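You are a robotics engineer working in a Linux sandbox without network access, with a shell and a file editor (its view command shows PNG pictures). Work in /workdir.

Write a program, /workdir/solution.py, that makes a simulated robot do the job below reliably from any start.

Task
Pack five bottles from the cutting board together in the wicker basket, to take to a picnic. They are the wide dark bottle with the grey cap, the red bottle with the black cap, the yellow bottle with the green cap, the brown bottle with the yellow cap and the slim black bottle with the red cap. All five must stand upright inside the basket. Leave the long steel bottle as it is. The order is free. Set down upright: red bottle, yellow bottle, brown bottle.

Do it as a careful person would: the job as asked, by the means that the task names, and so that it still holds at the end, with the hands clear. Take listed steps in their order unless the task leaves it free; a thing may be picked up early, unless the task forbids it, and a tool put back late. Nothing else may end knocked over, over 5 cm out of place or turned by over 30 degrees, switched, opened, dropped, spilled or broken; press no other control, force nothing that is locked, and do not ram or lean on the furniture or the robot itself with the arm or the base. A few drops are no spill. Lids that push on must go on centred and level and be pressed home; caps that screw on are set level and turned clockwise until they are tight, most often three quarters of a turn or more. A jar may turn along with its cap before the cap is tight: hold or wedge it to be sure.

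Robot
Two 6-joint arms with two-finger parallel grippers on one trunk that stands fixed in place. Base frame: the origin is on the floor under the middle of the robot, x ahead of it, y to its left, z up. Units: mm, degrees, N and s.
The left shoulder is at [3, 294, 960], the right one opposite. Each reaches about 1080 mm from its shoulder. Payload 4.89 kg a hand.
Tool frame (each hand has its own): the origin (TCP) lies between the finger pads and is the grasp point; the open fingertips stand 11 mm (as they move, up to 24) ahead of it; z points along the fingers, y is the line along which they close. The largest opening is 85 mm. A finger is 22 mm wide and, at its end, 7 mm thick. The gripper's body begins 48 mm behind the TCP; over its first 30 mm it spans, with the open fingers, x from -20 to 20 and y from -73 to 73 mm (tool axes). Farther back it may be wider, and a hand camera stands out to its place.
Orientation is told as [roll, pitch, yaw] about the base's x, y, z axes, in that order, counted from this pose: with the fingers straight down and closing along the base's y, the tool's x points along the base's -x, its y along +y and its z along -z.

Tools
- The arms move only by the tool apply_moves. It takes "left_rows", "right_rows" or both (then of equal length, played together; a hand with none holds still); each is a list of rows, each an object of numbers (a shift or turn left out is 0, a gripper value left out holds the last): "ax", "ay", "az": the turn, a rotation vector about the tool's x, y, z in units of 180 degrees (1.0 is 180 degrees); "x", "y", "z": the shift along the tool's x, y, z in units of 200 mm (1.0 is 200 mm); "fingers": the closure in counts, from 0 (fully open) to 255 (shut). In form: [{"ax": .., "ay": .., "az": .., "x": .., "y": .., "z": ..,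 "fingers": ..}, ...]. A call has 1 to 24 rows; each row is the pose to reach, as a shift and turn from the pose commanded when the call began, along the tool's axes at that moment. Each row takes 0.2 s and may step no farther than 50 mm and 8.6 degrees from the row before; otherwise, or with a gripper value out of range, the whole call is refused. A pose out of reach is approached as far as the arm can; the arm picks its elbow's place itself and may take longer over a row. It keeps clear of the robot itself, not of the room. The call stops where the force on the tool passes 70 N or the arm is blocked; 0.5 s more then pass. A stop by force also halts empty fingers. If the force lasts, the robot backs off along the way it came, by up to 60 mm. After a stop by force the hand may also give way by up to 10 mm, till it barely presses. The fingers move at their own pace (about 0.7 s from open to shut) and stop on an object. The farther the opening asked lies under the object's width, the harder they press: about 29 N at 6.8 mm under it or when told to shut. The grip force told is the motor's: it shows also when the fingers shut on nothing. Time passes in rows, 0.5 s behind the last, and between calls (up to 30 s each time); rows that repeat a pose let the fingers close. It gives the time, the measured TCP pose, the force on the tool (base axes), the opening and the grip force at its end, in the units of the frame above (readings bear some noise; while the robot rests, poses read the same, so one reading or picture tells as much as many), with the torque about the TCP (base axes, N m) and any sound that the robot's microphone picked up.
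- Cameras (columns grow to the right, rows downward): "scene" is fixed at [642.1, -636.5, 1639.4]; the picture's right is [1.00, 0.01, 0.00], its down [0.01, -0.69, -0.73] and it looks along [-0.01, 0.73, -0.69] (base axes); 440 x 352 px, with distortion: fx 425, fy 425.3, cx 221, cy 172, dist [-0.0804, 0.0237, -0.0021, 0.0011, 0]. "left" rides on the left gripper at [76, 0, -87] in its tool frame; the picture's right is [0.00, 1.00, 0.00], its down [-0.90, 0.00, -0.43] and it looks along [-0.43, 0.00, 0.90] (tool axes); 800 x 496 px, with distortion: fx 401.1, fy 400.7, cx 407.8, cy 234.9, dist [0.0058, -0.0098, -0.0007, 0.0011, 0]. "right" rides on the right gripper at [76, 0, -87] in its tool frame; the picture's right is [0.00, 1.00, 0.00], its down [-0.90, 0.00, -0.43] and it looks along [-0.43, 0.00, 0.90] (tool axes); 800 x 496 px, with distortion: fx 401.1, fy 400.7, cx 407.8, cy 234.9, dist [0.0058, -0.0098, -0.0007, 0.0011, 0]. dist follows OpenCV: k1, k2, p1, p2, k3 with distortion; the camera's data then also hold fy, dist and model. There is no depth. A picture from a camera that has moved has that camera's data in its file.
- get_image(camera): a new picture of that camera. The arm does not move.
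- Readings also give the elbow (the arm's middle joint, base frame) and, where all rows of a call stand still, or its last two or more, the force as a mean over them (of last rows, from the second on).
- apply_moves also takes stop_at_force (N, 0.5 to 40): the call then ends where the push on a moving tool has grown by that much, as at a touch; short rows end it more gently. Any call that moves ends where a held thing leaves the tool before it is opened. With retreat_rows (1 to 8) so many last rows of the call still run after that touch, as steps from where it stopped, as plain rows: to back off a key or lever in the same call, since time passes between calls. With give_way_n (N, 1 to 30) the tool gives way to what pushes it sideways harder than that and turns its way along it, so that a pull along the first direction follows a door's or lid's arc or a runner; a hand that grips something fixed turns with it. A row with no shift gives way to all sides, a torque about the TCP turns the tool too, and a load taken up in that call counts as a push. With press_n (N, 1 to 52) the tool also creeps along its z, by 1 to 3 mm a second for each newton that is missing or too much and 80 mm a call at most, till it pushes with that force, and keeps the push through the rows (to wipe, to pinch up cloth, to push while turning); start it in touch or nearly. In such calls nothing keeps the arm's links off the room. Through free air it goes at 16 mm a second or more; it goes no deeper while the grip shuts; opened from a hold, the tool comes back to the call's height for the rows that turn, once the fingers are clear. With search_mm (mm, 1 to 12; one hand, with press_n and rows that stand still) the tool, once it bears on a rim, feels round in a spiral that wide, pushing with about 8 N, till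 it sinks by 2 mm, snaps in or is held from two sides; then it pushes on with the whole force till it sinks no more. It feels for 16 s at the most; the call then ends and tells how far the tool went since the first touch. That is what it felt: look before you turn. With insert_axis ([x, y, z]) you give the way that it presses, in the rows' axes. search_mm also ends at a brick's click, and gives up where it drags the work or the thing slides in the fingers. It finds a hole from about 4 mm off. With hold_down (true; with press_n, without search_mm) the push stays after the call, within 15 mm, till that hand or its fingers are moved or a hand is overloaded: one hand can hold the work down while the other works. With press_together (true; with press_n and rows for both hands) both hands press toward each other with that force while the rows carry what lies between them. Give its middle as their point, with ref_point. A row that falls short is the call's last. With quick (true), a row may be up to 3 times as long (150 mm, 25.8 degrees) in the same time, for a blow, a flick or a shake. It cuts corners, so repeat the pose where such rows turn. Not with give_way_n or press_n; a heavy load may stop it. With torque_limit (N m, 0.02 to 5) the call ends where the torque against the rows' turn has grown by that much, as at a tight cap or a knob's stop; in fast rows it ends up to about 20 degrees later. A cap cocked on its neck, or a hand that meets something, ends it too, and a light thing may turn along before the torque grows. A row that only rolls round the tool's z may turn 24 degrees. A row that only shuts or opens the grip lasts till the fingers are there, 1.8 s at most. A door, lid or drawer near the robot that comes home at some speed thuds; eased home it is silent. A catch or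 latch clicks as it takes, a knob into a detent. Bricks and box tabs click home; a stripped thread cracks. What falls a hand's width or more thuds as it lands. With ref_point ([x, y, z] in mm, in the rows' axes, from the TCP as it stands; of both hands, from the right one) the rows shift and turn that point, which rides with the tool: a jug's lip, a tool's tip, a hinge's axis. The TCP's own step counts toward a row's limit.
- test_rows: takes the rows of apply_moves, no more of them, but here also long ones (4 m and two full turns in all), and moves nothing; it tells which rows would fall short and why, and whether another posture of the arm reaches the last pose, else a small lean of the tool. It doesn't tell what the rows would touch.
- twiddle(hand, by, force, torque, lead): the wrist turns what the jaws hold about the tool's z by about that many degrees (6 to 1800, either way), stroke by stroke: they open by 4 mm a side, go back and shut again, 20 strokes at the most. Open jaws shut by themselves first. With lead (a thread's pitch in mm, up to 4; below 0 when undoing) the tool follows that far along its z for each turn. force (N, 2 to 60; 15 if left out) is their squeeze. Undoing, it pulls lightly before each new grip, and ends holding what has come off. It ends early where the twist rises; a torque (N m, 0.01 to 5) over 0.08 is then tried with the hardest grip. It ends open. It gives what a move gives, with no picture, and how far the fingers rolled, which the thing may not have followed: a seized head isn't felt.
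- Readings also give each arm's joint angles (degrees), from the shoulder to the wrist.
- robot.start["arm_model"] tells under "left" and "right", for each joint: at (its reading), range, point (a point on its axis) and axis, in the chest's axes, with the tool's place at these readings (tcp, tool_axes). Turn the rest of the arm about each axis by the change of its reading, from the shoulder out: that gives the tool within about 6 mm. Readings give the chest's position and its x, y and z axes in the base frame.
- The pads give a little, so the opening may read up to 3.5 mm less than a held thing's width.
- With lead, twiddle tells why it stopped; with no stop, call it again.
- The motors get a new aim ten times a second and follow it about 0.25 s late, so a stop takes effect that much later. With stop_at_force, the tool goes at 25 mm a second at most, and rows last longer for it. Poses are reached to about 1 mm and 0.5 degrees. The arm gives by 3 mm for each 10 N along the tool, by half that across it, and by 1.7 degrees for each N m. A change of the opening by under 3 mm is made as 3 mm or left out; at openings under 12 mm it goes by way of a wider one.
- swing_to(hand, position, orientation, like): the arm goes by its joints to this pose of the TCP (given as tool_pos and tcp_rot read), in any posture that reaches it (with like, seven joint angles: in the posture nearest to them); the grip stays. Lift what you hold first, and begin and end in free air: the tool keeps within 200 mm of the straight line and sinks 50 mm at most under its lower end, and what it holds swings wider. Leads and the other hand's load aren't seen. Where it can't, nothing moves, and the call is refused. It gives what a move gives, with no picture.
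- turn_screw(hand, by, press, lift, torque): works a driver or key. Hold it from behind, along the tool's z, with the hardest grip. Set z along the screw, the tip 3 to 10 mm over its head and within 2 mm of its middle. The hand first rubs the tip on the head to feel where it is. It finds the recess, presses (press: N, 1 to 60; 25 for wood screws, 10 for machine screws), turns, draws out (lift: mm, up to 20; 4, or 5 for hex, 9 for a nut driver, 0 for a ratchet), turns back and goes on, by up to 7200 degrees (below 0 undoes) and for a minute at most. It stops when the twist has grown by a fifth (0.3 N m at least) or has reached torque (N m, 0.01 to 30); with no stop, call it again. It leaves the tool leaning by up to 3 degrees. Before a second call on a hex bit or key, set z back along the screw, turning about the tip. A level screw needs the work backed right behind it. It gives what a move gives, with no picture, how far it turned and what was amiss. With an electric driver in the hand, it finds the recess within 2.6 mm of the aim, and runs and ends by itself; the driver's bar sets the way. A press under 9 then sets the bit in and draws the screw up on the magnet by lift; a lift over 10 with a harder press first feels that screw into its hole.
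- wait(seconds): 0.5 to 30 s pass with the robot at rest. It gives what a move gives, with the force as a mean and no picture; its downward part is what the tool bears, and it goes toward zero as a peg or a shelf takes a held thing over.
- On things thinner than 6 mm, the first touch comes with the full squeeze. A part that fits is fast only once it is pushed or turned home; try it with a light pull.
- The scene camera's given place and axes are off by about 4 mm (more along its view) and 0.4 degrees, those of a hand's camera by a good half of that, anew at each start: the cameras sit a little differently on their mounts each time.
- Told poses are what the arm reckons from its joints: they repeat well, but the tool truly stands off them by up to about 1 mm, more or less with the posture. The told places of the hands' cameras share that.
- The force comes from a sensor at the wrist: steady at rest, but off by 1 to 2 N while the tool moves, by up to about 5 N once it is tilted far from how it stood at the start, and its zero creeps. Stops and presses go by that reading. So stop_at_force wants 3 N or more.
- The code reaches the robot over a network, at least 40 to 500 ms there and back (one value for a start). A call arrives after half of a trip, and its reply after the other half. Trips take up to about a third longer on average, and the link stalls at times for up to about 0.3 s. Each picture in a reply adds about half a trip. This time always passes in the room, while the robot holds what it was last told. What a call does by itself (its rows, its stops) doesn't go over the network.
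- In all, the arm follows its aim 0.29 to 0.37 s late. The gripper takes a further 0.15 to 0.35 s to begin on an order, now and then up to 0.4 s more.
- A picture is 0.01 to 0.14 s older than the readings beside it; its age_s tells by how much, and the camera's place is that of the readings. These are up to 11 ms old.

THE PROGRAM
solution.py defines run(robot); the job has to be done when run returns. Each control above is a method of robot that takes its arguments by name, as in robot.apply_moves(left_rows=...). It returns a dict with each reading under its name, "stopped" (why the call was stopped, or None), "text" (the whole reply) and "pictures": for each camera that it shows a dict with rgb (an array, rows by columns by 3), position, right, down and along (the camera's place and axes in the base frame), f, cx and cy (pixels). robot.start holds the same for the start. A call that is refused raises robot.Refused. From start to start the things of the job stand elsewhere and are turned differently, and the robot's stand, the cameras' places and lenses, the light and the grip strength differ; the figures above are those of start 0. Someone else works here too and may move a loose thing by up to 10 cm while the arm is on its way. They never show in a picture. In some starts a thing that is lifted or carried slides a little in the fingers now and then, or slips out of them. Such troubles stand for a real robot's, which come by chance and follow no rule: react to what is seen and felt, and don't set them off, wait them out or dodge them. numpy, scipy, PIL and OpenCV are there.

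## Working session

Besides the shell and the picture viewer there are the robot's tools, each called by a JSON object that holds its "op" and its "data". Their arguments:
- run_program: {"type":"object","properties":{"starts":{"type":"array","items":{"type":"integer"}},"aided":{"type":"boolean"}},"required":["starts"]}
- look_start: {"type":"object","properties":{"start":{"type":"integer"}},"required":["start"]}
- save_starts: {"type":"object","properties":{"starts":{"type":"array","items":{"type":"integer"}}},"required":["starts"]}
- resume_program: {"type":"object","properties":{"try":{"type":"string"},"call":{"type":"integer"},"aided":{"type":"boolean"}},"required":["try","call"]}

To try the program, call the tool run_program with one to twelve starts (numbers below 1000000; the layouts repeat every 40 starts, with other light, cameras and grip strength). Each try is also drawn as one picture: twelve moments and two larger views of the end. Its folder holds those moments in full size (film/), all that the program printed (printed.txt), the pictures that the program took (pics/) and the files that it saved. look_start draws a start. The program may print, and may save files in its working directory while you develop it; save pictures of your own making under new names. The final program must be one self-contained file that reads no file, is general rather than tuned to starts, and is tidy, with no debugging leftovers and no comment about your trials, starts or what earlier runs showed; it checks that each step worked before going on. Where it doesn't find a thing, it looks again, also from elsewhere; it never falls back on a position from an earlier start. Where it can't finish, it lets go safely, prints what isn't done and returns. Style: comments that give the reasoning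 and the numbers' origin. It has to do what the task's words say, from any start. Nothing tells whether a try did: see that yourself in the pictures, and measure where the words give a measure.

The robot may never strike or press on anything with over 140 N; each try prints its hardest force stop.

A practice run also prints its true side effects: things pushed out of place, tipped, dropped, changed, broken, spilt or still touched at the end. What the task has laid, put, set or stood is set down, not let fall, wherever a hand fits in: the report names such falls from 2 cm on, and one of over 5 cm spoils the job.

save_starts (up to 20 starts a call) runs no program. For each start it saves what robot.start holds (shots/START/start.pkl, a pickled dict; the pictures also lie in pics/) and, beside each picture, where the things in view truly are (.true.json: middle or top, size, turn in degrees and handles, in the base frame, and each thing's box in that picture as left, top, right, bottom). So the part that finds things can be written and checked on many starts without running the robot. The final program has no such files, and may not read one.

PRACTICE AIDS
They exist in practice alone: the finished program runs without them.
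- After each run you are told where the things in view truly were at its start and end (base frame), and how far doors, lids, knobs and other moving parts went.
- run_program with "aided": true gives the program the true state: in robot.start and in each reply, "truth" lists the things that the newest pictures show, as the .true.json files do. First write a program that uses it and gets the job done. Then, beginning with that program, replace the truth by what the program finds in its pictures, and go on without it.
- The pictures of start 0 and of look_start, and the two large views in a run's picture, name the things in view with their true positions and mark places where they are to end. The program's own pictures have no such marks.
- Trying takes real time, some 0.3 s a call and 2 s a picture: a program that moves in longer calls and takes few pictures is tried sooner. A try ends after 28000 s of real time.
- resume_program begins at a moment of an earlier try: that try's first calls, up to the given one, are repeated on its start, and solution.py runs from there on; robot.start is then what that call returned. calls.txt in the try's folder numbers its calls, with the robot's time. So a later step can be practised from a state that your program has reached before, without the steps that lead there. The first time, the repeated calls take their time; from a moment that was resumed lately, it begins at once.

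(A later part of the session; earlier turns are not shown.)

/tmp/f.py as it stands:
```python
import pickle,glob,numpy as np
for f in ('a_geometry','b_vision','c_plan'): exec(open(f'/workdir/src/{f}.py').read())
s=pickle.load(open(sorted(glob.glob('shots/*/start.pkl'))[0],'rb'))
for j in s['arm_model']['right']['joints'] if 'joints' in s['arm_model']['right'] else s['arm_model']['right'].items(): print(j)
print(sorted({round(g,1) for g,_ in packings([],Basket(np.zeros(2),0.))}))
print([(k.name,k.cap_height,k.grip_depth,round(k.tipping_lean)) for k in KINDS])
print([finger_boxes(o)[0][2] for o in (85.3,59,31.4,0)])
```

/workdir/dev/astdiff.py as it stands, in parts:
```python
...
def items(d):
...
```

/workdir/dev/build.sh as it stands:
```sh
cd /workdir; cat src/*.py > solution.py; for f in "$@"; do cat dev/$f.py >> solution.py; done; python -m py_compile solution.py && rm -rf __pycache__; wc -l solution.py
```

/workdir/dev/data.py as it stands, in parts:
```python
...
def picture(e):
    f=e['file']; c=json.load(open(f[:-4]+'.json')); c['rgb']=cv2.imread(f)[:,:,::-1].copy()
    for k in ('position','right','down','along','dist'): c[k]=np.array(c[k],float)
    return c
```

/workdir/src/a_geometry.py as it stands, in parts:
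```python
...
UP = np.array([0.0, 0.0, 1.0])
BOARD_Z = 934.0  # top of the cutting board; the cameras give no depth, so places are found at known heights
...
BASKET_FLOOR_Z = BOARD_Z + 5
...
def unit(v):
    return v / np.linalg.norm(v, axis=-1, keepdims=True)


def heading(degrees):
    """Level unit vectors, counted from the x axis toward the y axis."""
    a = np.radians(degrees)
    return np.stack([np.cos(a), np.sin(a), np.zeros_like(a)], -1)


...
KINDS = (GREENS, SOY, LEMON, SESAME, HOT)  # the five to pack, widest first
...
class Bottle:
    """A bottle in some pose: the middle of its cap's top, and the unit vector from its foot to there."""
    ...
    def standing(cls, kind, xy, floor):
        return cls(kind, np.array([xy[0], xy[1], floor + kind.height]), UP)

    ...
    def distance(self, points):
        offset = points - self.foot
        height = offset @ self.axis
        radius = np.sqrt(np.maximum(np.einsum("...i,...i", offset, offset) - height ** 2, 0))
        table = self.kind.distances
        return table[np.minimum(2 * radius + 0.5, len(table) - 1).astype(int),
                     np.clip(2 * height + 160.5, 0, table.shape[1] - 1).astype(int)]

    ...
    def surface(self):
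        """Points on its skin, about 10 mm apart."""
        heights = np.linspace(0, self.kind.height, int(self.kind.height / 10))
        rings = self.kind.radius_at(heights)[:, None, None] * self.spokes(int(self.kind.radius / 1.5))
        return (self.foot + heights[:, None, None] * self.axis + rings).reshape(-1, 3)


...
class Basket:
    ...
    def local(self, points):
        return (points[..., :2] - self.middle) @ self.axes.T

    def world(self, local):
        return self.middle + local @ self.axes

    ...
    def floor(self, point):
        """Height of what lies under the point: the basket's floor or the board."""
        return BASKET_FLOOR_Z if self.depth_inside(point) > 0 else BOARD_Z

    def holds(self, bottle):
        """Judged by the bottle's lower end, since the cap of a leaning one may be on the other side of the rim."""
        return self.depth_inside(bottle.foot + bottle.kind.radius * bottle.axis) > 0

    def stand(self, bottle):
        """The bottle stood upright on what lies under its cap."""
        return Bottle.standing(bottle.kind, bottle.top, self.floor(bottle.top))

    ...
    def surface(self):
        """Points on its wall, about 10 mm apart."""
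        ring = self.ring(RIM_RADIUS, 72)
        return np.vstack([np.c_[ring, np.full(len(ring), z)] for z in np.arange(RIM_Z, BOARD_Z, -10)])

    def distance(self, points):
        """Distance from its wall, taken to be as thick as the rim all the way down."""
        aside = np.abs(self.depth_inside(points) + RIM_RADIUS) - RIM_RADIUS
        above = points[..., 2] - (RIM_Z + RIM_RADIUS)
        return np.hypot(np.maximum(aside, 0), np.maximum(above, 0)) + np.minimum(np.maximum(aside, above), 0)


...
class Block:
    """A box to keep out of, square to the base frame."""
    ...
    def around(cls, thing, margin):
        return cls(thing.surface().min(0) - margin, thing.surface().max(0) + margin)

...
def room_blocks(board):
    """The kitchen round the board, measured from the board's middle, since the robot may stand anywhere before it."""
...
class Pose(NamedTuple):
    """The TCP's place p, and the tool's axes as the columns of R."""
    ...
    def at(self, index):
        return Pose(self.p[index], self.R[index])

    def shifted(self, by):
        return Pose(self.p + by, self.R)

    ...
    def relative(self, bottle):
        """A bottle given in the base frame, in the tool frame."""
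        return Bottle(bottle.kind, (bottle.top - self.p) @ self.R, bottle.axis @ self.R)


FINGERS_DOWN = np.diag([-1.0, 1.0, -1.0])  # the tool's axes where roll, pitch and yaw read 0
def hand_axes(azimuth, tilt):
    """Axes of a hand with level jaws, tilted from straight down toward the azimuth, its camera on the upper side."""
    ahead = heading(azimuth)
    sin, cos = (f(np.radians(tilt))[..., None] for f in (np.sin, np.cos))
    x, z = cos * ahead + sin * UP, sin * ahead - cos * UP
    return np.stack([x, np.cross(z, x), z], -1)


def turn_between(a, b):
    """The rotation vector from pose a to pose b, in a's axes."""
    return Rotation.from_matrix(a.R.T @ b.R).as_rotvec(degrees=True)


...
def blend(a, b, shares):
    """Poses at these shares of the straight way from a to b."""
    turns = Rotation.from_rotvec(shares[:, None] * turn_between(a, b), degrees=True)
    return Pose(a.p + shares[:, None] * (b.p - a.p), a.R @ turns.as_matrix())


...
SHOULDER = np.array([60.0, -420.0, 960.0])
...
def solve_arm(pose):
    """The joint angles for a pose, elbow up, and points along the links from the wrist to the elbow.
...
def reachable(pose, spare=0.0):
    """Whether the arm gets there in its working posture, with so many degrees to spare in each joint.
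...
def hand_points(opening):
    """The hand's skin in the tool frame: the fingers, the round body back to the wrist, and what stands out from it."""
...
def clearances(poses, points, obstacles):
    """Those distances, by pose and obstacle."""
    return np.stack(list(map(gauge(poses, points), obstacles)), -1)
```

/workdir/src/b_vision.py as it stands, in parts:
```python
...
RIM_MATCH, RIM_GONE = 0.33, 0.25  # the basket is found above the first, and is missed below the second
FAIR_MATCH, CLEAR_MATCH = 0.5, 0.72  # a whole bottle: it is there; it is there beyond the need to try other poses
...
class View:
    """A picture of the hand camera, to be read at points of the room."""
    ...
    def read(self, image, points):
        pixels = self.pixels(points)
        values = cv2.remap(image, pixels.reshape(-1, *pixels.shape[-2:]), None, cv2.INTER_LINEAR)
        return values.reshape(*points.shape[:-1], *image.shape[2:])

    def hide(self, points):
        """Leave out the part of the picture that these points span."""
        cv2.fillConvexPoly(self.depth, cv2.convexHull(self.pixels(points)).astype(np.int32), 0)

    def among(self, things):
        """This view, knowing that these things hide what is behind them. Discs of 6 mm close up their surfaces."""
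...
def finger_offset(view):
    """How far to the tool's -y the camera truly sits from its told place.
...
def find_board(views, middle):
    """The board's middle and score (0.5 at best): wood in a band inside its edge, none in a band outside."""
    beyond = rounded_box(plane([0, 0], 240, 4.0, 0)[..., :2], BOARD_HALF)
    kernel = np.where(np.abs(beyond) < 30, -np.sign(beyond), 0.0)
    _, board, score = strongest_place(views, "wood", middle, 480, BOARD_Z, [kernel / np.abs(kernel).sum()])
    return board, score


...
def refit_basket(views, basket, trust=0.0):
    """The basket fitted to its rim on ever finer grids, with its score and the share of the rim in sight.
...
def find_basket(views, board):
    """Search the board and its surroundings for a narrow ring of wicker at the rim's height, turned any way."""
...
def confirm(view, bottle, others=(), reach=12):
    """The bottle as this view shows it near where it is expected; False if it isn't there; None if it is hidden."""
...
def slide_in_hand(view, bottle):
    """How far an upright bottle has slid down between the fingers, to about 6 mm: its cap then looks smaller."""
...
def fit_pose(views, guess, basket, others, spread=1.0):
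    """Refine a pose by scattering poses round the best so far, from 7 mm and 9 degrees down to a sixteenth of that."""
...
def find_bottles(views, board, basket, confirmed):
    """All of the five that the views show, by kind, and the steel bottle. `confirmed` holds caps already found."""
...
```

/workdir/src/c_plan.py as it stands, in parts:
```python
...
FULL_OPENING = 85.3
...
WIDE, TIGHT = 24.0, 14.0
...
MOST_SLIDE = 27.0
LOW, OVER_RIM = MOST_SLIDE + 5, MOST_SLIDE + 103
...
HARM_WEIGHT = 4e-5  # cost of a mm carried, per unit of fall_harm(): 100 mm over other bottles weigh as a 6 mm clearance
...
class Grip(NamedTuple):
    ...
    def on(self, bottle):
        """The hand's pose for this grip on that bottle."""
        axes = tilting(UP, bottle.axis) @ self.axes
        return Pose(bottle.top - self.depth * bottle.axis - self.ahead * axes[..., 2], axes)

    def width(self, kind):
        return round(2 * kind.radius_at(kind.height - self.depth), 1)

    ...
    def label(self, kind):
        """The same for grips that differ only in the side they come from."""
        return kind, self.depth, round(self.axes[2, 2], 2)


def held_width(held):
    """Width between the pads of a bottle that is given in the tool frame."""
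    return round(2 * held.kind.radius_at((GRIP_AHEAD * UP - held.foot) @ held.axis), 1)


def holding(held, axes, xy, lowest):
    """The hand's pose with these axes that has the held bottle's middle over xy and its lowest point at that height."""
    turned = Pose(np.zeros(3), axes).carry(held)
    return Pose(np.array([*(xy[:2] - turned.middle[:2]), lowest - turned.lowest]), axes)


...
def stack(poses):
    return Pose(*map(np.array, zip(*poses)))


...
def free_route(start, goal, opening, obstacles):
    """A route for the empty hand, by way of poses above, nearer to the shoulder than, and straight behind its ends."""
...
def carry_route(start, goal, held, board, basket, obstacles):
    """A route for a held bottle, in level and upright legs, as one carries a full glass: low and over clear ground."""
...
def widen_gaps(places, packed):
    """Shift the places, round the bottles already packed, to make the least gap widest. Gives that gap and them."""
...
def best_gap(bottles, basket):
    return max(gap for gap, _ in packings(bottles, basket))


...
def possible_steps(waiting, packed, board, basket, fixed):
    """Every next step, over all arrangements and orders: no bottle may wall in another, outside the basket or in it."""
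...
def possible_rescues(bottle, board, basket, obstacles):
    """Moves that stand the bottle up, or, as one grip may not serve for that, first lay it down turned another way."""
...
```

Create /workdir/src/d_hand.py:
```python


# ======================================================================================================================
# Moving
# ======================================================================================================================

ROW_TIME, ROW_TURN, ROWS_PER_CALL = 0.2, 8.0, 24  # from apply_moves, whose limit is 8.6 degrees a row
FREE_SPEED = 200.0  # mm/s: 40 mm a row, of the 50 allowed
CARRY_SPEED = 75.0  # slow enough that a bottle hanging by its cap does not swing
FEEL_SPEED = 25.0  # the most that stop_at_force allows
TOUCH_SPEED = 7.5  # a stop comes 0.3 s late: that is 2 mm, which the arm's give turns into some 7 N


class Hand:
    """One hand, moved by poses in the base frame. It keeps the readings of the last reply."""

    def __init__(self, robot, side):
        self.robot, self.side = robot, side
        self.note(robot.start)

    def note(self, reply):
        turn = Rotation.from_euler("xyz", reply[f"{self.side}_tcp_rot"], degrees=True).as_matrix()
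        self.pose = Pose(np.array(reply[f"{self.side}_tool_pos"]), turn @ FINGERS_DOWN)
        self.width = reply[f"{self.side}_width"]
        self.stopped = reply.get("stopped")

    def play(self, poses, opening=None, **options):
        """One call with a row for each pose, in the rows' units: 200 mm, 180 degrees, 255 counts."""
        rows = []
        for pose in poses:
            shift, turn = (pose.p - self.pose.p) @ self.pose.R / 200, turn_between(self.pose, pose) / 180
            rows.append(dict(zip(("x", "y", "z", "ax", "ay", "az"), map(float, [*shift, *turn]))))
            if opening is not None:
                rows[-1]["fingers"] = round(255 * (1 - opening / FULL_OPENING))
        self.note(self.robot.apply_moves(**{f"{self.side}_rows": rows}, **options))

    def is_at(self, pose, mm, degrees):
        return np.linalg.norm(pose.p - self.pose.p) < mm and np.linalg.norm(turn_between(self.pose, pose)) < degrees

    def move(self, goal, speed=FREE_SPEED, opening=None, **options):
        """Go straight to the goal, in as many calls as it takes. False if the arm was stopped or fell short."""
        while True:
            steps = max(np.linalg.norm(goal.p - self.pose.p) / (speed * ROW_TIME),
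                        np.linalg.norm(turn_between(self.pose, goal)) / (ROW_TURN * np.sqrt(speed / FREE_SPEED)))
            # Free moves start and end gently, and so peak at 1.5 times their mean speed; feeling ones go evenly.
            eased = "stop_at_force" not in options
            rows = int(steps * (1.5 if eased else 1)) + 1
            calls = rows // (ROWS_PER_CALL - 1) + 1
            shares = np.linspace(0, 1, rows // calls + 2)[1:]
            if eased:
                shares = np.append(shares * shares * (3 - 2 * shares), 1)
            poses = [Pose(p, R) for p, R in zip(*blend(self.pose, goal, shares / calls))]
            self.play(poses, opening, **options)
            if self.stopped or not self.is_at(poses[-1], 8, 4):  # eight times the arm's usual error
                return False
            if calls == 1:
                return True

    def settle(self, goal):
        """Make up for a small error before a close fit, unless it is less than the arm can correct."""
        if not self.is_at(goal, 0.6, 0.3):
            self.move(goal, CARRY_SPEED)

    def grip(self, opening):
        """Move the fingers alone; such a row lasts until they are there."""
        self.play([self.pose], opening)

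    def swing(self, pose):
        """Go to a pose by the joints, into the posture that solve_arm() describes."""
        turn = Rotation.from_matrix(pose.R @ FINGERS_DOWN).as_euler("xyz", degrees=True)
        self.note(self.robot.swing_to(hand=self.side, position=pose.p.tolist(), orientation=turn.tolist(),
                                      like=solve_arm(pose)[0].tolist()))
```

```text
Existing file was successfully overwritten at /workdir/src/d_hand.py
```

Create /workdir/src/e_job.py:
```python


# ======================================================================================================================
# The job
# ======================================================================================================================

PARKED = Pose(np.array([300.0, 230.0, 1300.0]), FINGERS_DOWN)  # the left hand: short of the fridge, out of the way
# Poses to look from, as (x, y, z, azimuth, tilt). They are over 200 mm above the caps, where the whole board fits into
# the picture. The first ones are in the base frame, to find the board; the lookouts' x and y count from its middle, and
# lie far enough apart that what one bottle hides from one of them shows from another.
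FIRST_LOOKS = [(600, -160, 1370, 45, 47), (600, -160, 1370, 10, 47), (560, -100, 1370, 75, 47)]
LOOKOUTS = [(-190, -180, 1390, 50, 47), (-110, -250, 1390, 70, 48), (-250, -140, 1390, 35, 48),
            (-140, -60, 1360, 50, 35)]
ROUNDS = 50  # six do the job when nothing goes wrong
TRIES = 7  # so often the same thing may go wrong before it is given up


class Setback(Exception):
    """The round has to be given up; the text says why."""


def lookout(row, origin=(0, 0)):
    return Pose(np.add(row[:3], [*origin, 0.0]), hand_axes(*np.array(row[3:], float)))


class Job:
    """What is known of the room, and the steps that change it."""

    def __init__(self, robot):
        self.robot, self.hand = robot, Hand(robot, "right")
        self.offsets = []  # finger_offset() of every picture
        self.views = []  # of the last survey
        self.board = self.basket = self.steel = None
        self.room, self.bottles = [], {}  # the bottles by kind, without the one in the hand
        self.held = self.taken_at = None  # that one in the tool frame, and the hand's pose when it took it
        self.set_down = set()  # kinds that stand as the hand left them, and did not fall there
        self.tried_grips, self.setbacks = [], []

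    def others(self, kind):
        return [bottle for bottle in self.bottles.values() if bottle.kind is not kind]

    def obstacles(self, *but):
        things = [*self.room, self.basket, self.steel, *self.bottles.values()]
        return [thing for thing in things if thing and thing not in but]

    def packed(self):
        """The bottles that stand in the basket."""
        return [bottle for bottle in self.bottles.values() if self.basket.holds(bottle) and not bottle.fallen]

    def finished(self):
        """The kinds that stand in the basket and were set down there."""
        return [bottle.kind for bottle in self.packed() if bottle.kind in self.set_down]

    # ---- Going places

    def follow(self, route, speed, opening=None, but_last=False, after_each=lambda: None):
        """Go along a route leg by leg, checking after each that the hand got there and still has its bottle."""
        if route is None:
            raise Setback("there is no free way")
        for pose in route.poses[:-1] if but_last else route.poses:
            arrived = self.hand.move(pose, speed, opening)
            self.check_hold()
            if not arrived:
                raise Setback("the arm was stopped on its way")
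            after_each()

    def way_to(self, goal):
        return free_route(self.hand.pose, goal, FULL_OPENING, self.obstacles())

    def travel(self, goal, opening=FULL_OPENING):
        self.follow(self.way_to(goal), FREE_SPEED, opening)

    def carry(self, goal, **options):
        route = carry_route(self.hand.pose, goal, self.held, self.board, self.basket, self.obstacles())
        self.follow(route, CARRY_SPEED, **options)

    def rise(self, height):
        """Straight up, by that height or as much of it as the arm reaches."""
        rises = [rise for rise in range(0, height + 1, 5) if reachable(self.hand.pose.shifted(rise * UP), -3)]
        self.hand.move(self.hand.pose.shifted(max(rises, default=0) * UP), CARRY_SPEED)

    # ---- Looking and checking

    def look(self):
        """A new view, with the camera's place corrected by what all pictures so far show of the fingers."""
        view = View(self.robot.get_image(camera="right")["pictures"]["right"], self.hand.pose, self.hand.width)
        self.offsets.append(finger_offset(view))
        view.position -= np.median(self.offsets) * self.hand.pose.R[:, 1]
        return view

    def get_ready(self):
        """Park the left hand and find the board, which tells where the rest of the kitchen is."""
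        Hand(self.robot, "left").move(PARKED)
        views = []
        for row in FIRST_LOOKS:
            self.hand.swing(lookout(row))
            views.append(self.look())
            self.board, score = find_board(views, lookout(row).p)
            if score > 0.12:  # a quarter of the best there is: much of its edge is hidden by what stands on it
                self.room = room_blocks(self.board)
                return
        raise Setback("the cutting board is not to be seen")

    def survey(self):
        """Find the basket and the bottles.

        While all goes well, it is enough to see each cap where it is expected. At first, at the end, and once anything
        has gone wrong, all lookouts are used and every bottle's whole pose is checked.
        """
        thorough = self.setbacks or len(self.finished()) == len(KINDS)
        self.views, confirmed, basket = [], {}, None
        # After each setback the lookouts shift by 30 mm in a new direction (the golden angle never repeats).
        aside = 30 * heading(137.5 * len(self.setbacks))[:2] * bool(self.setbacks)
        for row in LOOKOUTS:
            self.travel(lookout(row, self.board + aside))
            self.views.append(self.look())
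            fit, score, seen = find_basket(self.views, self.board)
            if score > RIM_MATCH and seen > 0.6:  # over half of the rim fixes its length, width and turn
                basket = fit
            for kind, bottle in self.bottles.items():
                if not bottle.fallen and not confirmed.get(kind):
                    confirmed[kind] = confirm(self.views[-1], bottle, self.others(kind))
            if basket and not thorough and all(map(confirmed.get, KINDS)):
                self.basket, self.bottles = basket, {kind: basket.stand(confirmed[kind]) for kind in KINDS}
                return
        if not basket:
            raise Setback("the basket is not to be seen")
        self.bottles, steel = find_bottles(self.views, self.board, basket, confirmed)
        self.basket, self.steel = basket, Block.around(steel, 10)  # it mirrors the room, so its outline is less sure
        self.set_down -= {kind for kind, bottle in self.bottles.items() if bottle.fallen}

    def sight_again(self, view, bottle, reach):
        """Like confirm(), also for a fallen bottle, whose pose takes the survey's views besides the close one."""
        others = self.others(bottle.kind)
        if not bottle.fallen:
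            return confirm(view, bottle, others, reach)
        views = [seen.among([self.basket, *others]) for seen in (view, *self.views)]
        # The close view counts three times, as it is about three times as fine.
        fit, score = fit_pose([*views, views[0], views[0]], bottle, self.basket, others, reach / 16)
        return score > FAIR_MATCH - 0.1 and fit

    def check_basket(self, view):
        """The basket as a close view shows it. With under a seventh of the rim in sight, the view proves nothing."""
        # With this trust, a shift of 5 mm has to raise the score by 0.05.
        basket, score, seen = refit_basket([view.among(self.bottles.values())], self.basket, trust=0.002)
        if score < RIM_GONE and seen > 0.15:
            raise Setback("the basket is no longer where it was")
        return basket

    def check_hold(self):
        """The fingers close in when a bottle is gone; 8 mm is over twice what the pads give."""
        if self.held and (self.hand.width < held_width(self.held) - 8 or "left the tool" in str(self.hand.stopped)):
            lost, self.held = self.hand.pose.carry(self.held), None
            self.bottles[lost.kind] = self.basket.stand(lost)  # a place to keep off until the survey has found it
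            raise Setback(f"the {lost.kind.name} slipped out of the fingers")

    def check_slide(self):
        """A bottle that has used up half its grip is taken afresh rather than over the others.

        Once for each bottle is enough: the carrying heights allow for any slide. Over the basket, down is the best way.
        """
        bottle = self.hand.pose.carry(self.held)
        why = f"the {bottle.kind.name} has slid to the fingertips"
        if why not in self.setbacks and not self.basket.holds(bottle):
            if slide_in_hand(self.look(), bottle) > MOST_SLIDE / 2:
                raise Setback(why)

    # ---- Choosing the next move

    def hover_over(self, bottle, grip):
        """A pose to look at the bottle from before the grip, or None: drawn back, and over all the caps if it can be."""
        grasp = grip.on(bottle)
        height = max(other.top[2] for other in self.bottles.values()) + 35  # the fingertips lead the TCP by up to 24
        home = unit((SHOULDER - grasp.p) * [1, 1, 0])
        backs = [grasp.shifted(nearer * home - back * grasp.R[:, 2])
                 for nearer in (0, 30, 60) for back in range(60, 200, 20)]
        hovers = stack([back.shifted(max(height - back.p[2], 0) * UP) for back in backs[:7]] + backs)
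        room = clearances(hovers, hand_points(grip.opening(bottle.kind)), self.obstacles()).min(-1)
        good = np.flatnonzero(reachable(hovers, 3) & (room > 12))  # the lesser margin of free_route()
        return hovers.at(good[0]) if len(good) else None

    def way_down(self, hover, bottle, grip):
        return free_route(hover, grip.on(bottle), grip.opening(bottle.kind), self.obstacles())

    def rehearse(self, bottle, grip, axes, xy, level):
        """Try a whole move on the model. Gives the route of the carrying, or None if any part has no free way."""
        grasp = grip.on(bottle)
        held = grasp.relative(bottle)
        hover = self.hover_over(bottle, grip)
        return (hover and self.way_down(hover, bottle, grip) and self.way_to(hover) and carry_route(
            grasp, holding(held, axes, xy, BOARD_Z + level), held, self.board, self.basket, self.obstacles(bottle)))

    def tries(self, plan):
        """How often this grip was tried. Each try adds to its cost, so that one which fails gives way to another."""
        return self.tried_grips.count(plan.pick.label(plan.bottle.kind))

    def choose_step(self, waiting):
        """The best step that can be carried out, or None. Rehearsing takes time, so it is kept to the cheapest few."""
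        packed = [bottle for bottle in self.packed() if bottle not in waiting]
        steps = possible_steps(waiting, packed, self.board, self.basket, self.obstacles(*waiting))
        best, least, rehearsed = None, np.inf, []
        for step in sorted(steps, key=lambda step: step.cost):
            if step.cost > least - 0.02 or best and len(rehearsed) > 14:
                break
            kind = step.bottle.kind
            if rehearsed.count(step.pick.label(kind)) < 2:
                rehearsed.append(step.pick.label(kind))
                place = self.basket.world(step.places[kind])
                route = self.rehearse(step.bottle, step.pick, step.drop.axes, place, OVER_RIM)
                # The route's true cost takes the place of the estimate.
                cost = step.cost - step.way_in + HARM_WEIGHT * route.cost + 0.03 * self.tries(step) if route else np.inf
                if cost < least:
                    best, least = step, cost
        return best

    def choose_rescue(self, bottles, most=np.inf):
        """The best rescue under that cost for the first of these bottles that has one, or None."""
        for bottle in bottles:
            plans = possible_rescues(bottle, self.board, self.basket, self.obstacles(bottle))
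            plans = [plan for plan in plans if plan.cost < most]
            rehearsed = []
            for plan in sorted(plans, key=lambda plan: plan.cost + 0.3 * self.tries(plan)):
                if rehearsed.count(plan.pick.label(bottle.kind)) < 3 and len(rehearsed) < 40:
                    rehearsed.append(plan.pick.label(bottle.kind))
                    if self.rehearse(bottle, plan.pick, plan.drop.on(plan.target).R, plan.target.middle, LOW):
                        return plan
        return None

    def next_to_pack(self):
        """The bottles from which the next step may choose."""
        packed = self.packed()
        # One that fell into the basket and stands is taken up again and set down in its proper place.
        loose = [bottle for bottle in packed if bottle.kind not in self.set_down]
        if loose:
            return loose[:1]
        # If the packed ones leave the rest less room than the pictures' error, the one most in the way is moved.
        if packed and best_gap(packed, self.basket) < 2:
            return [max(packed, key=lambda bottle: best_gap([b for b in packed if b is not bottle], self.basket))]
        return [bottle for bottle in self.bottles.values() if bottle not in packed and not bottle.fallen]

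    # ---- Handling a bottle

    def pick(self, bottle, grip):
        """Take hold of a bottle. Things may be moved while the arm is on its way, so it looks twice more."""
        kind, opening = bottle.kind, grip.opening(bottle.kind)
        self.tried_grips.append(grip.label(kind))
        self.travel(self.hover_over(bottle, grip), opening)
        view = self.look()
        self.check_basket(view)
        for other in self.others(kind):
            # The neighbours that the hand comes near: its half width and a bottle's diameter.
            if np.linalg.norm(other.top - bottle.top) < 130 and not (other.fallen or self.basket.holds(other)):
                if self.sight_again(view, other, 12) is False:
                    raise Setback(f"the {other.kind.name} is no longer where it was")
        bottle = self.sight_again(view, bottle, 12)
        if not bottle:
            raise Setback(f"the {kind.name} is no longer where it was")
        self.bottles[kind] = bottle

        # The last leg goes by feel; 8 N is well over the force sensor's error while moving.
        self.follow(self.way_down(self.hand.pose, bottle, grip), CARRY_SPEED, but_last=True)
        last_stop = self.hand.pose
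        arrived = self.hand.move(grip.on(bottle), FEEL_SPEED, stop_at_force=8)
        seen = arrived and (bottle if bottle.fallen else confirm(self.look(), bottle, reach=6))
        if seen is not False:  # None only means that the fingers hide it
            bottle = seen or bottle
            self.hand.settle(grip.on(bottle))
            self.hand.grip(0)
            if -4.5 < self.hand.width - grip.width(kind) < 2.5:  # the pads give by up to 3.5 mm
                self.held, self.taken_at = self.hand.pose.relative(bottle), self.hand.pose
                self.held.top[1] = 0  # the jaws have centred it
                self.set_down.discard(kind)
                del self.bottles[kind]
                return
            self.hand.grip(opening)
        self.hand.move(last_stop, CARRY_SPEED)
        raise Setback(f"the {kind.name} was not between the fingers")

    def lower(self, goal):
        """Lower the held bottle straight down by feel. True if it has come to rest on the floor that the goal expects.

        A touch at the expected height is that floor. One elsewhere has to come twice at the same height, since a brush
        against the wall or a neighbour gives way; it is still the floor if a slide in the fingers accounts for it.
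        """
        self.hand.settle(Pose(np.array([*goal.p[:2], self.hand.pose.p[2]]), goal.R))
        last_touch = 0.0
        for _ in range(6):
            # The forces are just over the sensor's error. The slow part, from 22 mm over to 10 under, fills one call.
            if self.hand.pose.p[2] > goal.p[2] + 25:
                self.hand.move(goal.shifted(22 * UP), FEEL_SPEED, stop_at_force=5)
            else:
                self.hand.move(goal.shifted(-10 * UP), TOUCH_SPEED, stop_at_force=4)
            self.check_hold()
            if self.hand.stopped:
                touch = self.hand.pose.p[2] - goal.p[2]
                if abs(touch - last_touch) < 2:
                    return touch < MOST_SLIDE + 5
                last_touch = touch
        return False

    def let_go(self):
        """Open no wider than needed, and rise until the fingertips are over the tallest cap."""
        bottle = self.hand.pose.carry(self.held)
        self.hand.grip(min(held_width(self.held) + TIGHT, FULL_OPENING))
        self.held, self.bottles[bottle.kind] = None, bottle if bottle.fallen else self.basket.stand(bottle)
        self.set_down.add(bottle.kind)
        self.rise(85)

    def put_back(self):
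        """Set the held bottle down where it came from, or, with no way back there, where it is."""
        with suppress(Setback):
            self.carry(self.taken_at.shifted(LOW * UP))
        with suppress(Setback):
            if self.held:
                middle = self.hand.pose.carry(self.held).middle
                self.lower(holding(self.held, self.hand.pose.R, middle, self.basket.floor(middle)))
                self.let_go()

    def follow_basket(self, basket):
        """Take a new place for the basket; the bottles in it go along."""
        for bottle in self.packed():
            place = basket.world(self.basket.local(bottle.top))
            self.bottles[bottle.kind] = Bottle.standing(bottle.kind, place, BASKET_FLOOR_Z)
        self.basket = basket

    def pack(self, step):
        """Put one bottle into the basket. If it catches on something, lift it, look again and correct the aim."""
        kind, places, axes = step.bottle.kind, step.places, step.drop.axes
        self.pick(step.bottle, step.pick)
        for _ in range(4):
            above = holding(self.held, axes, self.basket.world(places[kind]), BOARD_Z + OVER_RIM)
            self.carry(above, after_each=self.check_slide)
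            # From here the rim and the packed caps are seen at half the survey's distance, and so twice as well.
            view = self.look()
            view.hide(self.hand.pose.carry(self.held).surface())
            self.follow_basket(self.check_basket(view))
            for bottle in self.packed():
                self.bottles[bottle.kind] = self.sight_again(view, bottle, 4.5) or bottle
            _, places = widen_gaps(places, {b.kind: self.basket.local(b.top) for b in self.packed()})
            if self.lower(holding(self.held, axes, self.basket.world(places[kind]), BASKET_FLOOR_Z)):
                return self.let_go()
        raise Setback(f"the {kind.name} does not go down to the basket's floor")

    def rescue(self, plan):
        """Move a bottle to the pose on the board that the plan names."""
        self.pick(plan.bottle, plan.pick)
        goal = holding(self.held, plan.drop.on(plan.target).R, plan.target.middle, BOARD_Z)
        self.carry(goal.shifted(LOW * UP))
        if not self.lower(goal):
            raise Setback(f"the {plan.bottle.kind.name} does not go down to the board")
        self.let_go()

    def clear_basket(self, fallen):
        """Take out a bottle that has fallen over in the basket, or, if that would help, first a neighbour of it."""
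        plan, emptied = self.choose_rescue(fallen), copy.copy(self)
        emptied.bottles = {kind: bottle for kind, bottle in self.bottles.items() if bottle not in self.packed()}
        if not plan and emptied.choose_rescue(fallen):
            plan = self.choose_rescue(sorted(self.packed(), key=lambda bottle: bottle.distance(fallen[0].middle)))
        if not plan:
            raise Setback(f"the {fallen[0].kind.name} has fallen over in the basket, out of the fingers' reach")
        self.rescue(plan)

    # ---- The rounds

    def advance(self):
        """Make one move. A fallen bottle that is hard to get at waits until the others have been packed out of its way."""
        fallen = [bottle for bottle in self.bottles.values() if bottle.fallen]
        if any(map(self.basket.holds, fallen)):
            self.clear_basket(list(filter(self.basket.holds, fallen)))
        elif plan := self.choose_rescue(fallen, most=1.5):  # at most about two moves with room to spare
            self.rescue(plan)
        elif step := self.choose_step(self.next_to_pack()):
            self.pack(step)
        elif plan := self.choose_rescue(fallen):
            self.rescue(plan)
        else:
            raise Setback("no bottle is in sight that can be taken without touching something")

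    def work(self):
        """Survey and move until a survey shows the job done. Every round ends with the hand empty and raised."""
        self.get_ready()
        for _ in range(ROUNDS):
            try:
                self.survey()
                if len(self.finished()) == len(KINDS):
                    return
                self.advance()
            except (Setback, self.robot.Refused) as why:
                if self.held:
                    self.put_back()
                self.rise(60)
                self.setbacks.append(str(why))
                if self.setbacks.count(str(why)) == TRIES:
                    raise
                print(f"Looking again: {why}.")


def run(robot):
    job = Job(robot)
    try:
        job.work()
    except (Setback, robot.Refused) as why:
        print(f"Stopping: {why}.")
    missing = [kind.name for kind in KINDS if kind not in job.finished()]
    print("Not packed: " + ", ".join(missing) + "." if missing else "All five bottles stand in the basket.")
```

```text
Existing file was successfully overwritten at /workdir/src/e_job.py
```

```bash
cd /workdir; sh dev/build.sh; awk 'length>120{print FILENAME": "FNR": "length}' src/*.py; cat > dev/astdiff.py <<'E'
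import ast,glob,sys,difflib
def items(d):
    t=ast.parse(''.join(open(f).read() for f in sorted(glob.glob(d+'/*.py')))); out={}
    for n in ast.walk(t):
        if isinstance(n,(ast.Module,ast.FunctionDef,ast.ClassDef)) and ast.get_docstring(n) is not None: n.body=n.body[1:] or [ast.Pass()]
    def go(body,pre):
        for n in body:
            if isinstance(n,ast.ClassDef): go(n.body,pre+n.name+'.')
            else: out[pre+(getattr(n,'name',None) or ast.unparse(n).split('=')[0])]=ast.unparse(n)
    go(t.body,''); return out
a,b=items(sys.argv[1]),items('src')
for k in sorted(set(a)|set(b)):
    if a.get(k)!=b.get(k):
        print('##',k); print('\n'.join(l[:170] for l in difflib.unified_diff(a.get(k,'').split('\n'),b.get(k,'').split('\n'),n=0,lineterm='') if l[:2] not in ('--','++','@@') and len(l)>1))
E
python dev/astdiff.py dev/src_v4 | grep -v "^[-+].*\(pivot\|middle\)" 
```

```text
1744 solution.py
src/e_job.py: 171: 121
src/e_job.py: 366: 123
## AnyGrip.__init__
+    depths = [kind.grip_depth, *kind.height * np.array([0.45, 0.62, 0.8])]
-    for depth, ahead in itertools.product([kind.grip_depth, *kind.height * np.array([0.45, 0.62, 0.8])], (GRIP_AHEAD, 16)):
+    for depth, ahead in itertools.product(depths, (GRIP_AHEAD, 16)):
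## CAP_MATCH 
+CAP_MATCH = 0.3
## CARRY_SPEED 
+CARRY_SPEED = 75.0
## FEEL_SPEED 
+FEEL_SPEED = 25.0
## FREE_SPEED 
+FREE_SPEED = 200.0
## FREE_SPEED, CARRY_SPEED, FEEL_SPEED, TOUCH_SPEED 
-FREE_SPEED, CARRY_SPEED, FEEL_SPEED, TOUCH_SPEED = (200.0, 75.0, 25.0, 7.5)
## Hand.note
-    self.force = np.array(reply[f'{self.side}_wrist_force'])
## Job.__init__
-    self.offsets, self.views = ([], [])
+    self.offsets = []
+    self.views = []
## Job.check_slide
-    if why not in self.setbacks and (not self.basket.holds(bottle)) and (slide_in_hand(self.look(), bottle) > MOST_SLIDE / 2):
-        raise Setback(why)
+    if why not in self.setbacks and (not self.basket.holds(bottle)):
+        if slide_in_hand(self.look(), bottle) > MOST_SLIDE / 2:
+            raise Setback(why)
## Job.choose_rescue
-        plans = [plan for plan in possible_rescues(bottle, self.board, self.basket, self.obstacles(bottle)) if plan.cost < most]
+        plans = possible_rescues(bottle, self.board, self.basket, self.obstacles(bottle))
+        plans = [plan for plan in plans if plan.cost < most]
## Job.choose_step
-            route = self.rehearse(step.bottle, step.pick, step.drop.axes, self.basket.world(step.places[kind]), OVER_RIM)
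+            place = self.basket.world(step.places[kind])
+            route = self.rehearse(step.bottle, step.pick, step.drop.axes, place, OVER_RIM)
## Job.clear_basket
-        raise Setback(f'the {fallen[0].kind.name} has fallen over in the basket, where the fingers cannot get at it')
+        raise Setback(f"the {fallen[0].kind.name} has fallen over in the basket, out of the fingers' reach")
## Job.follow_basket
-        self.bottles[bottle.kind] = Bottle.standing(bottle.kind, basket.world(self.basket.local(bottle.top)), BASKET_FLOOR_Z)
+        place = basket.world(self.basket.local(bottle.top))
+        self.bottles[bottle.kind] = Bottle.standing(bottle.kind, place, BASKET_FLOOR_Z)
## Job.hover_over
-    grasp, height = (grip.on(bottle), max((other.top[2] for other in self.bottles.values())) + 35)
+    grasp = grip.on(bottle)
+    height = max((other.top[2] for other in self.bottles.values())) + 35
## Job.pack
-        self.carry(holding(self.held, axes, self.basket.world(places[kind]), BOARD_Z + OVER_RIM), after_each=self.check_slide)
+        above = holding(self.held, axes, self.basket.world(places[kind]), BOARD_Z + OVER_RIM)
+        self.carry(above, after_each=self.check_slide)
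## Job.pick
-    seen = arrived and (bottle.fallen and bottle or confirm(self.look(), bottle, reach=6))
+    seen = arrived and (bottle if bottle.fallen else confirm(self.look(), bottle, reach=6))
## ROUNDS 
+ROUNDS = 50
## ROUNDS, TRIES 
-ROUNDS, TRIES = (50, 7)
## SURE 
-SURE = 0.3
## TOUCH_SPEED 
+TOUCH_SPEED = 7.5
## TRIES 
+TRIES = 7
## View.FAR 
+FAR = 2000
## View.__init__
-    self.depth[4:-4, 4:-4] = 2000
+    self.depth[4:-4, 4:-4] = self.FAR
-            corners = np.array(list(itertools.product(x, y, np.maximum(z, -70)))) * [1, side, 1]
+            in_front = np.maximum(z, -70)
+            corners = np.array(list(itertools.product(x, y, in_front))) * [1, side, 1]
## View.among
-    view.depth = np.full_like(self.depth, 2000)
+    view.depth = np.full_like(self.depth, self.FAR)
## confirm
-    if found.cap * max(found.body, 0.7) > SURE and found.seen > 0.6:
+    if found.cap * max(found.body, 0.7) > CAP_MATCH and found.seen > 0.6:
-    return False if cap_match(view, bottle.kind, Aspect(view, bottle.top[None], bottle.axis), 1.0)[1][0] > 0.9 else None
+    in_sight = cap_match(view, bottle.kind, Aspect(view, bottle.top[None], bottle.axis), 1.0)[1][0]
+    return False if in_sight > 0.9 else None
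## find_bottles
-        return pose_match([view.among([basket, *others]) for view in views], bottle.kind, bottle.top[None], UP[None], 0)[0]
+        among = [view.among([basket, *others]) for view in views]
+        return pose_match(among, bottle.kind, bottle.top[None], UP[None], 0)[0]
## find_standing
-    best, best_score = (None, SURE)
+    best, best_score = (None, CAP_MATCH)
## find_steel
+    promise = share_of('dull', views, spines).mean(-1) * np.all(on_board, (0, -1))
## fit_pose
## hand_points
-@functools.lru_cache(maxsize=None)
+@functools.cache
## separations
-    return np.linalg.norm((a.p[:, None] - b.p) * weights, axis=-1) + 2 * np.degrees(np.arccos(np.clip(cosines, -1, 1)))
+    turns = np.degrees(np.arccos(np.clip(cosines, -1, 1)))
+    return np.linalg.norm((a.p[:, None] - b.p) * weights, axis=-1) + 2 * turns
## share_of
-    shares, seen = (np.stack(parts, -1) for parts in zip(*((v.read(v.colour(colour), flat), v.shows(flat)) for v in views)))
+    shares = np.stack([view.read(view.colour(colour), flat) for view in views], -1)
+    seen = np.stack([view.shows(flat) for view in views], -1)
## strongest_place
-    scores = np.array([cv2.filter2D(evidence, -1, k.astype(np.float32), borderType=cv2.BORDER_CONSTANT) for k in kernels])
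+    scores = np.array([cv2.filter2D(evidence, -1, kernel.astype(np.float32), borderType=cv2.BORDER_CONSTANT) for kernel in kernels])
```

```bash
cd /workdir && awk 'length>120{print FILENAME":"FNR": "length}' src/*.py; cat dev/build.sh; cat dev/ed.py; wc -l src/*.py
```

```text
src/e_job.py:171: 121
src/e_job.py:366: 123
cd /workdir; cat src/*.py > solution.py; for f in "$@"; do cat dev/$f.py >> solution.py; done; python -m py_compile solution.py && rm -rf __pycache__; wc -l solution.py
A,B,C,D,E=[f'/workdir/src/{x}.py' for x in ('a_geometry','b_vision','c_plan','d_hand','e_job')]
def sub(f,a,b,n=1):
    s=open(f).read(); assert s.count(a)>=1,(f,a); open(f,'w').write(s.replace(a,b) if n==0 else s.replace(a,b,n))
def between(f,a,z,b):
    s=open(f).read(); i=s.index(a); j=s.index(z,i) if z else len(s); open(f,'w').write(s[:i]+b+s[j:])
  382 src/a_geometry.py
  477 src/b_vision.py
  408 src/c_plan.py
   72 src/d_hand.py
  405 src/e_job.py
 1744 total
```

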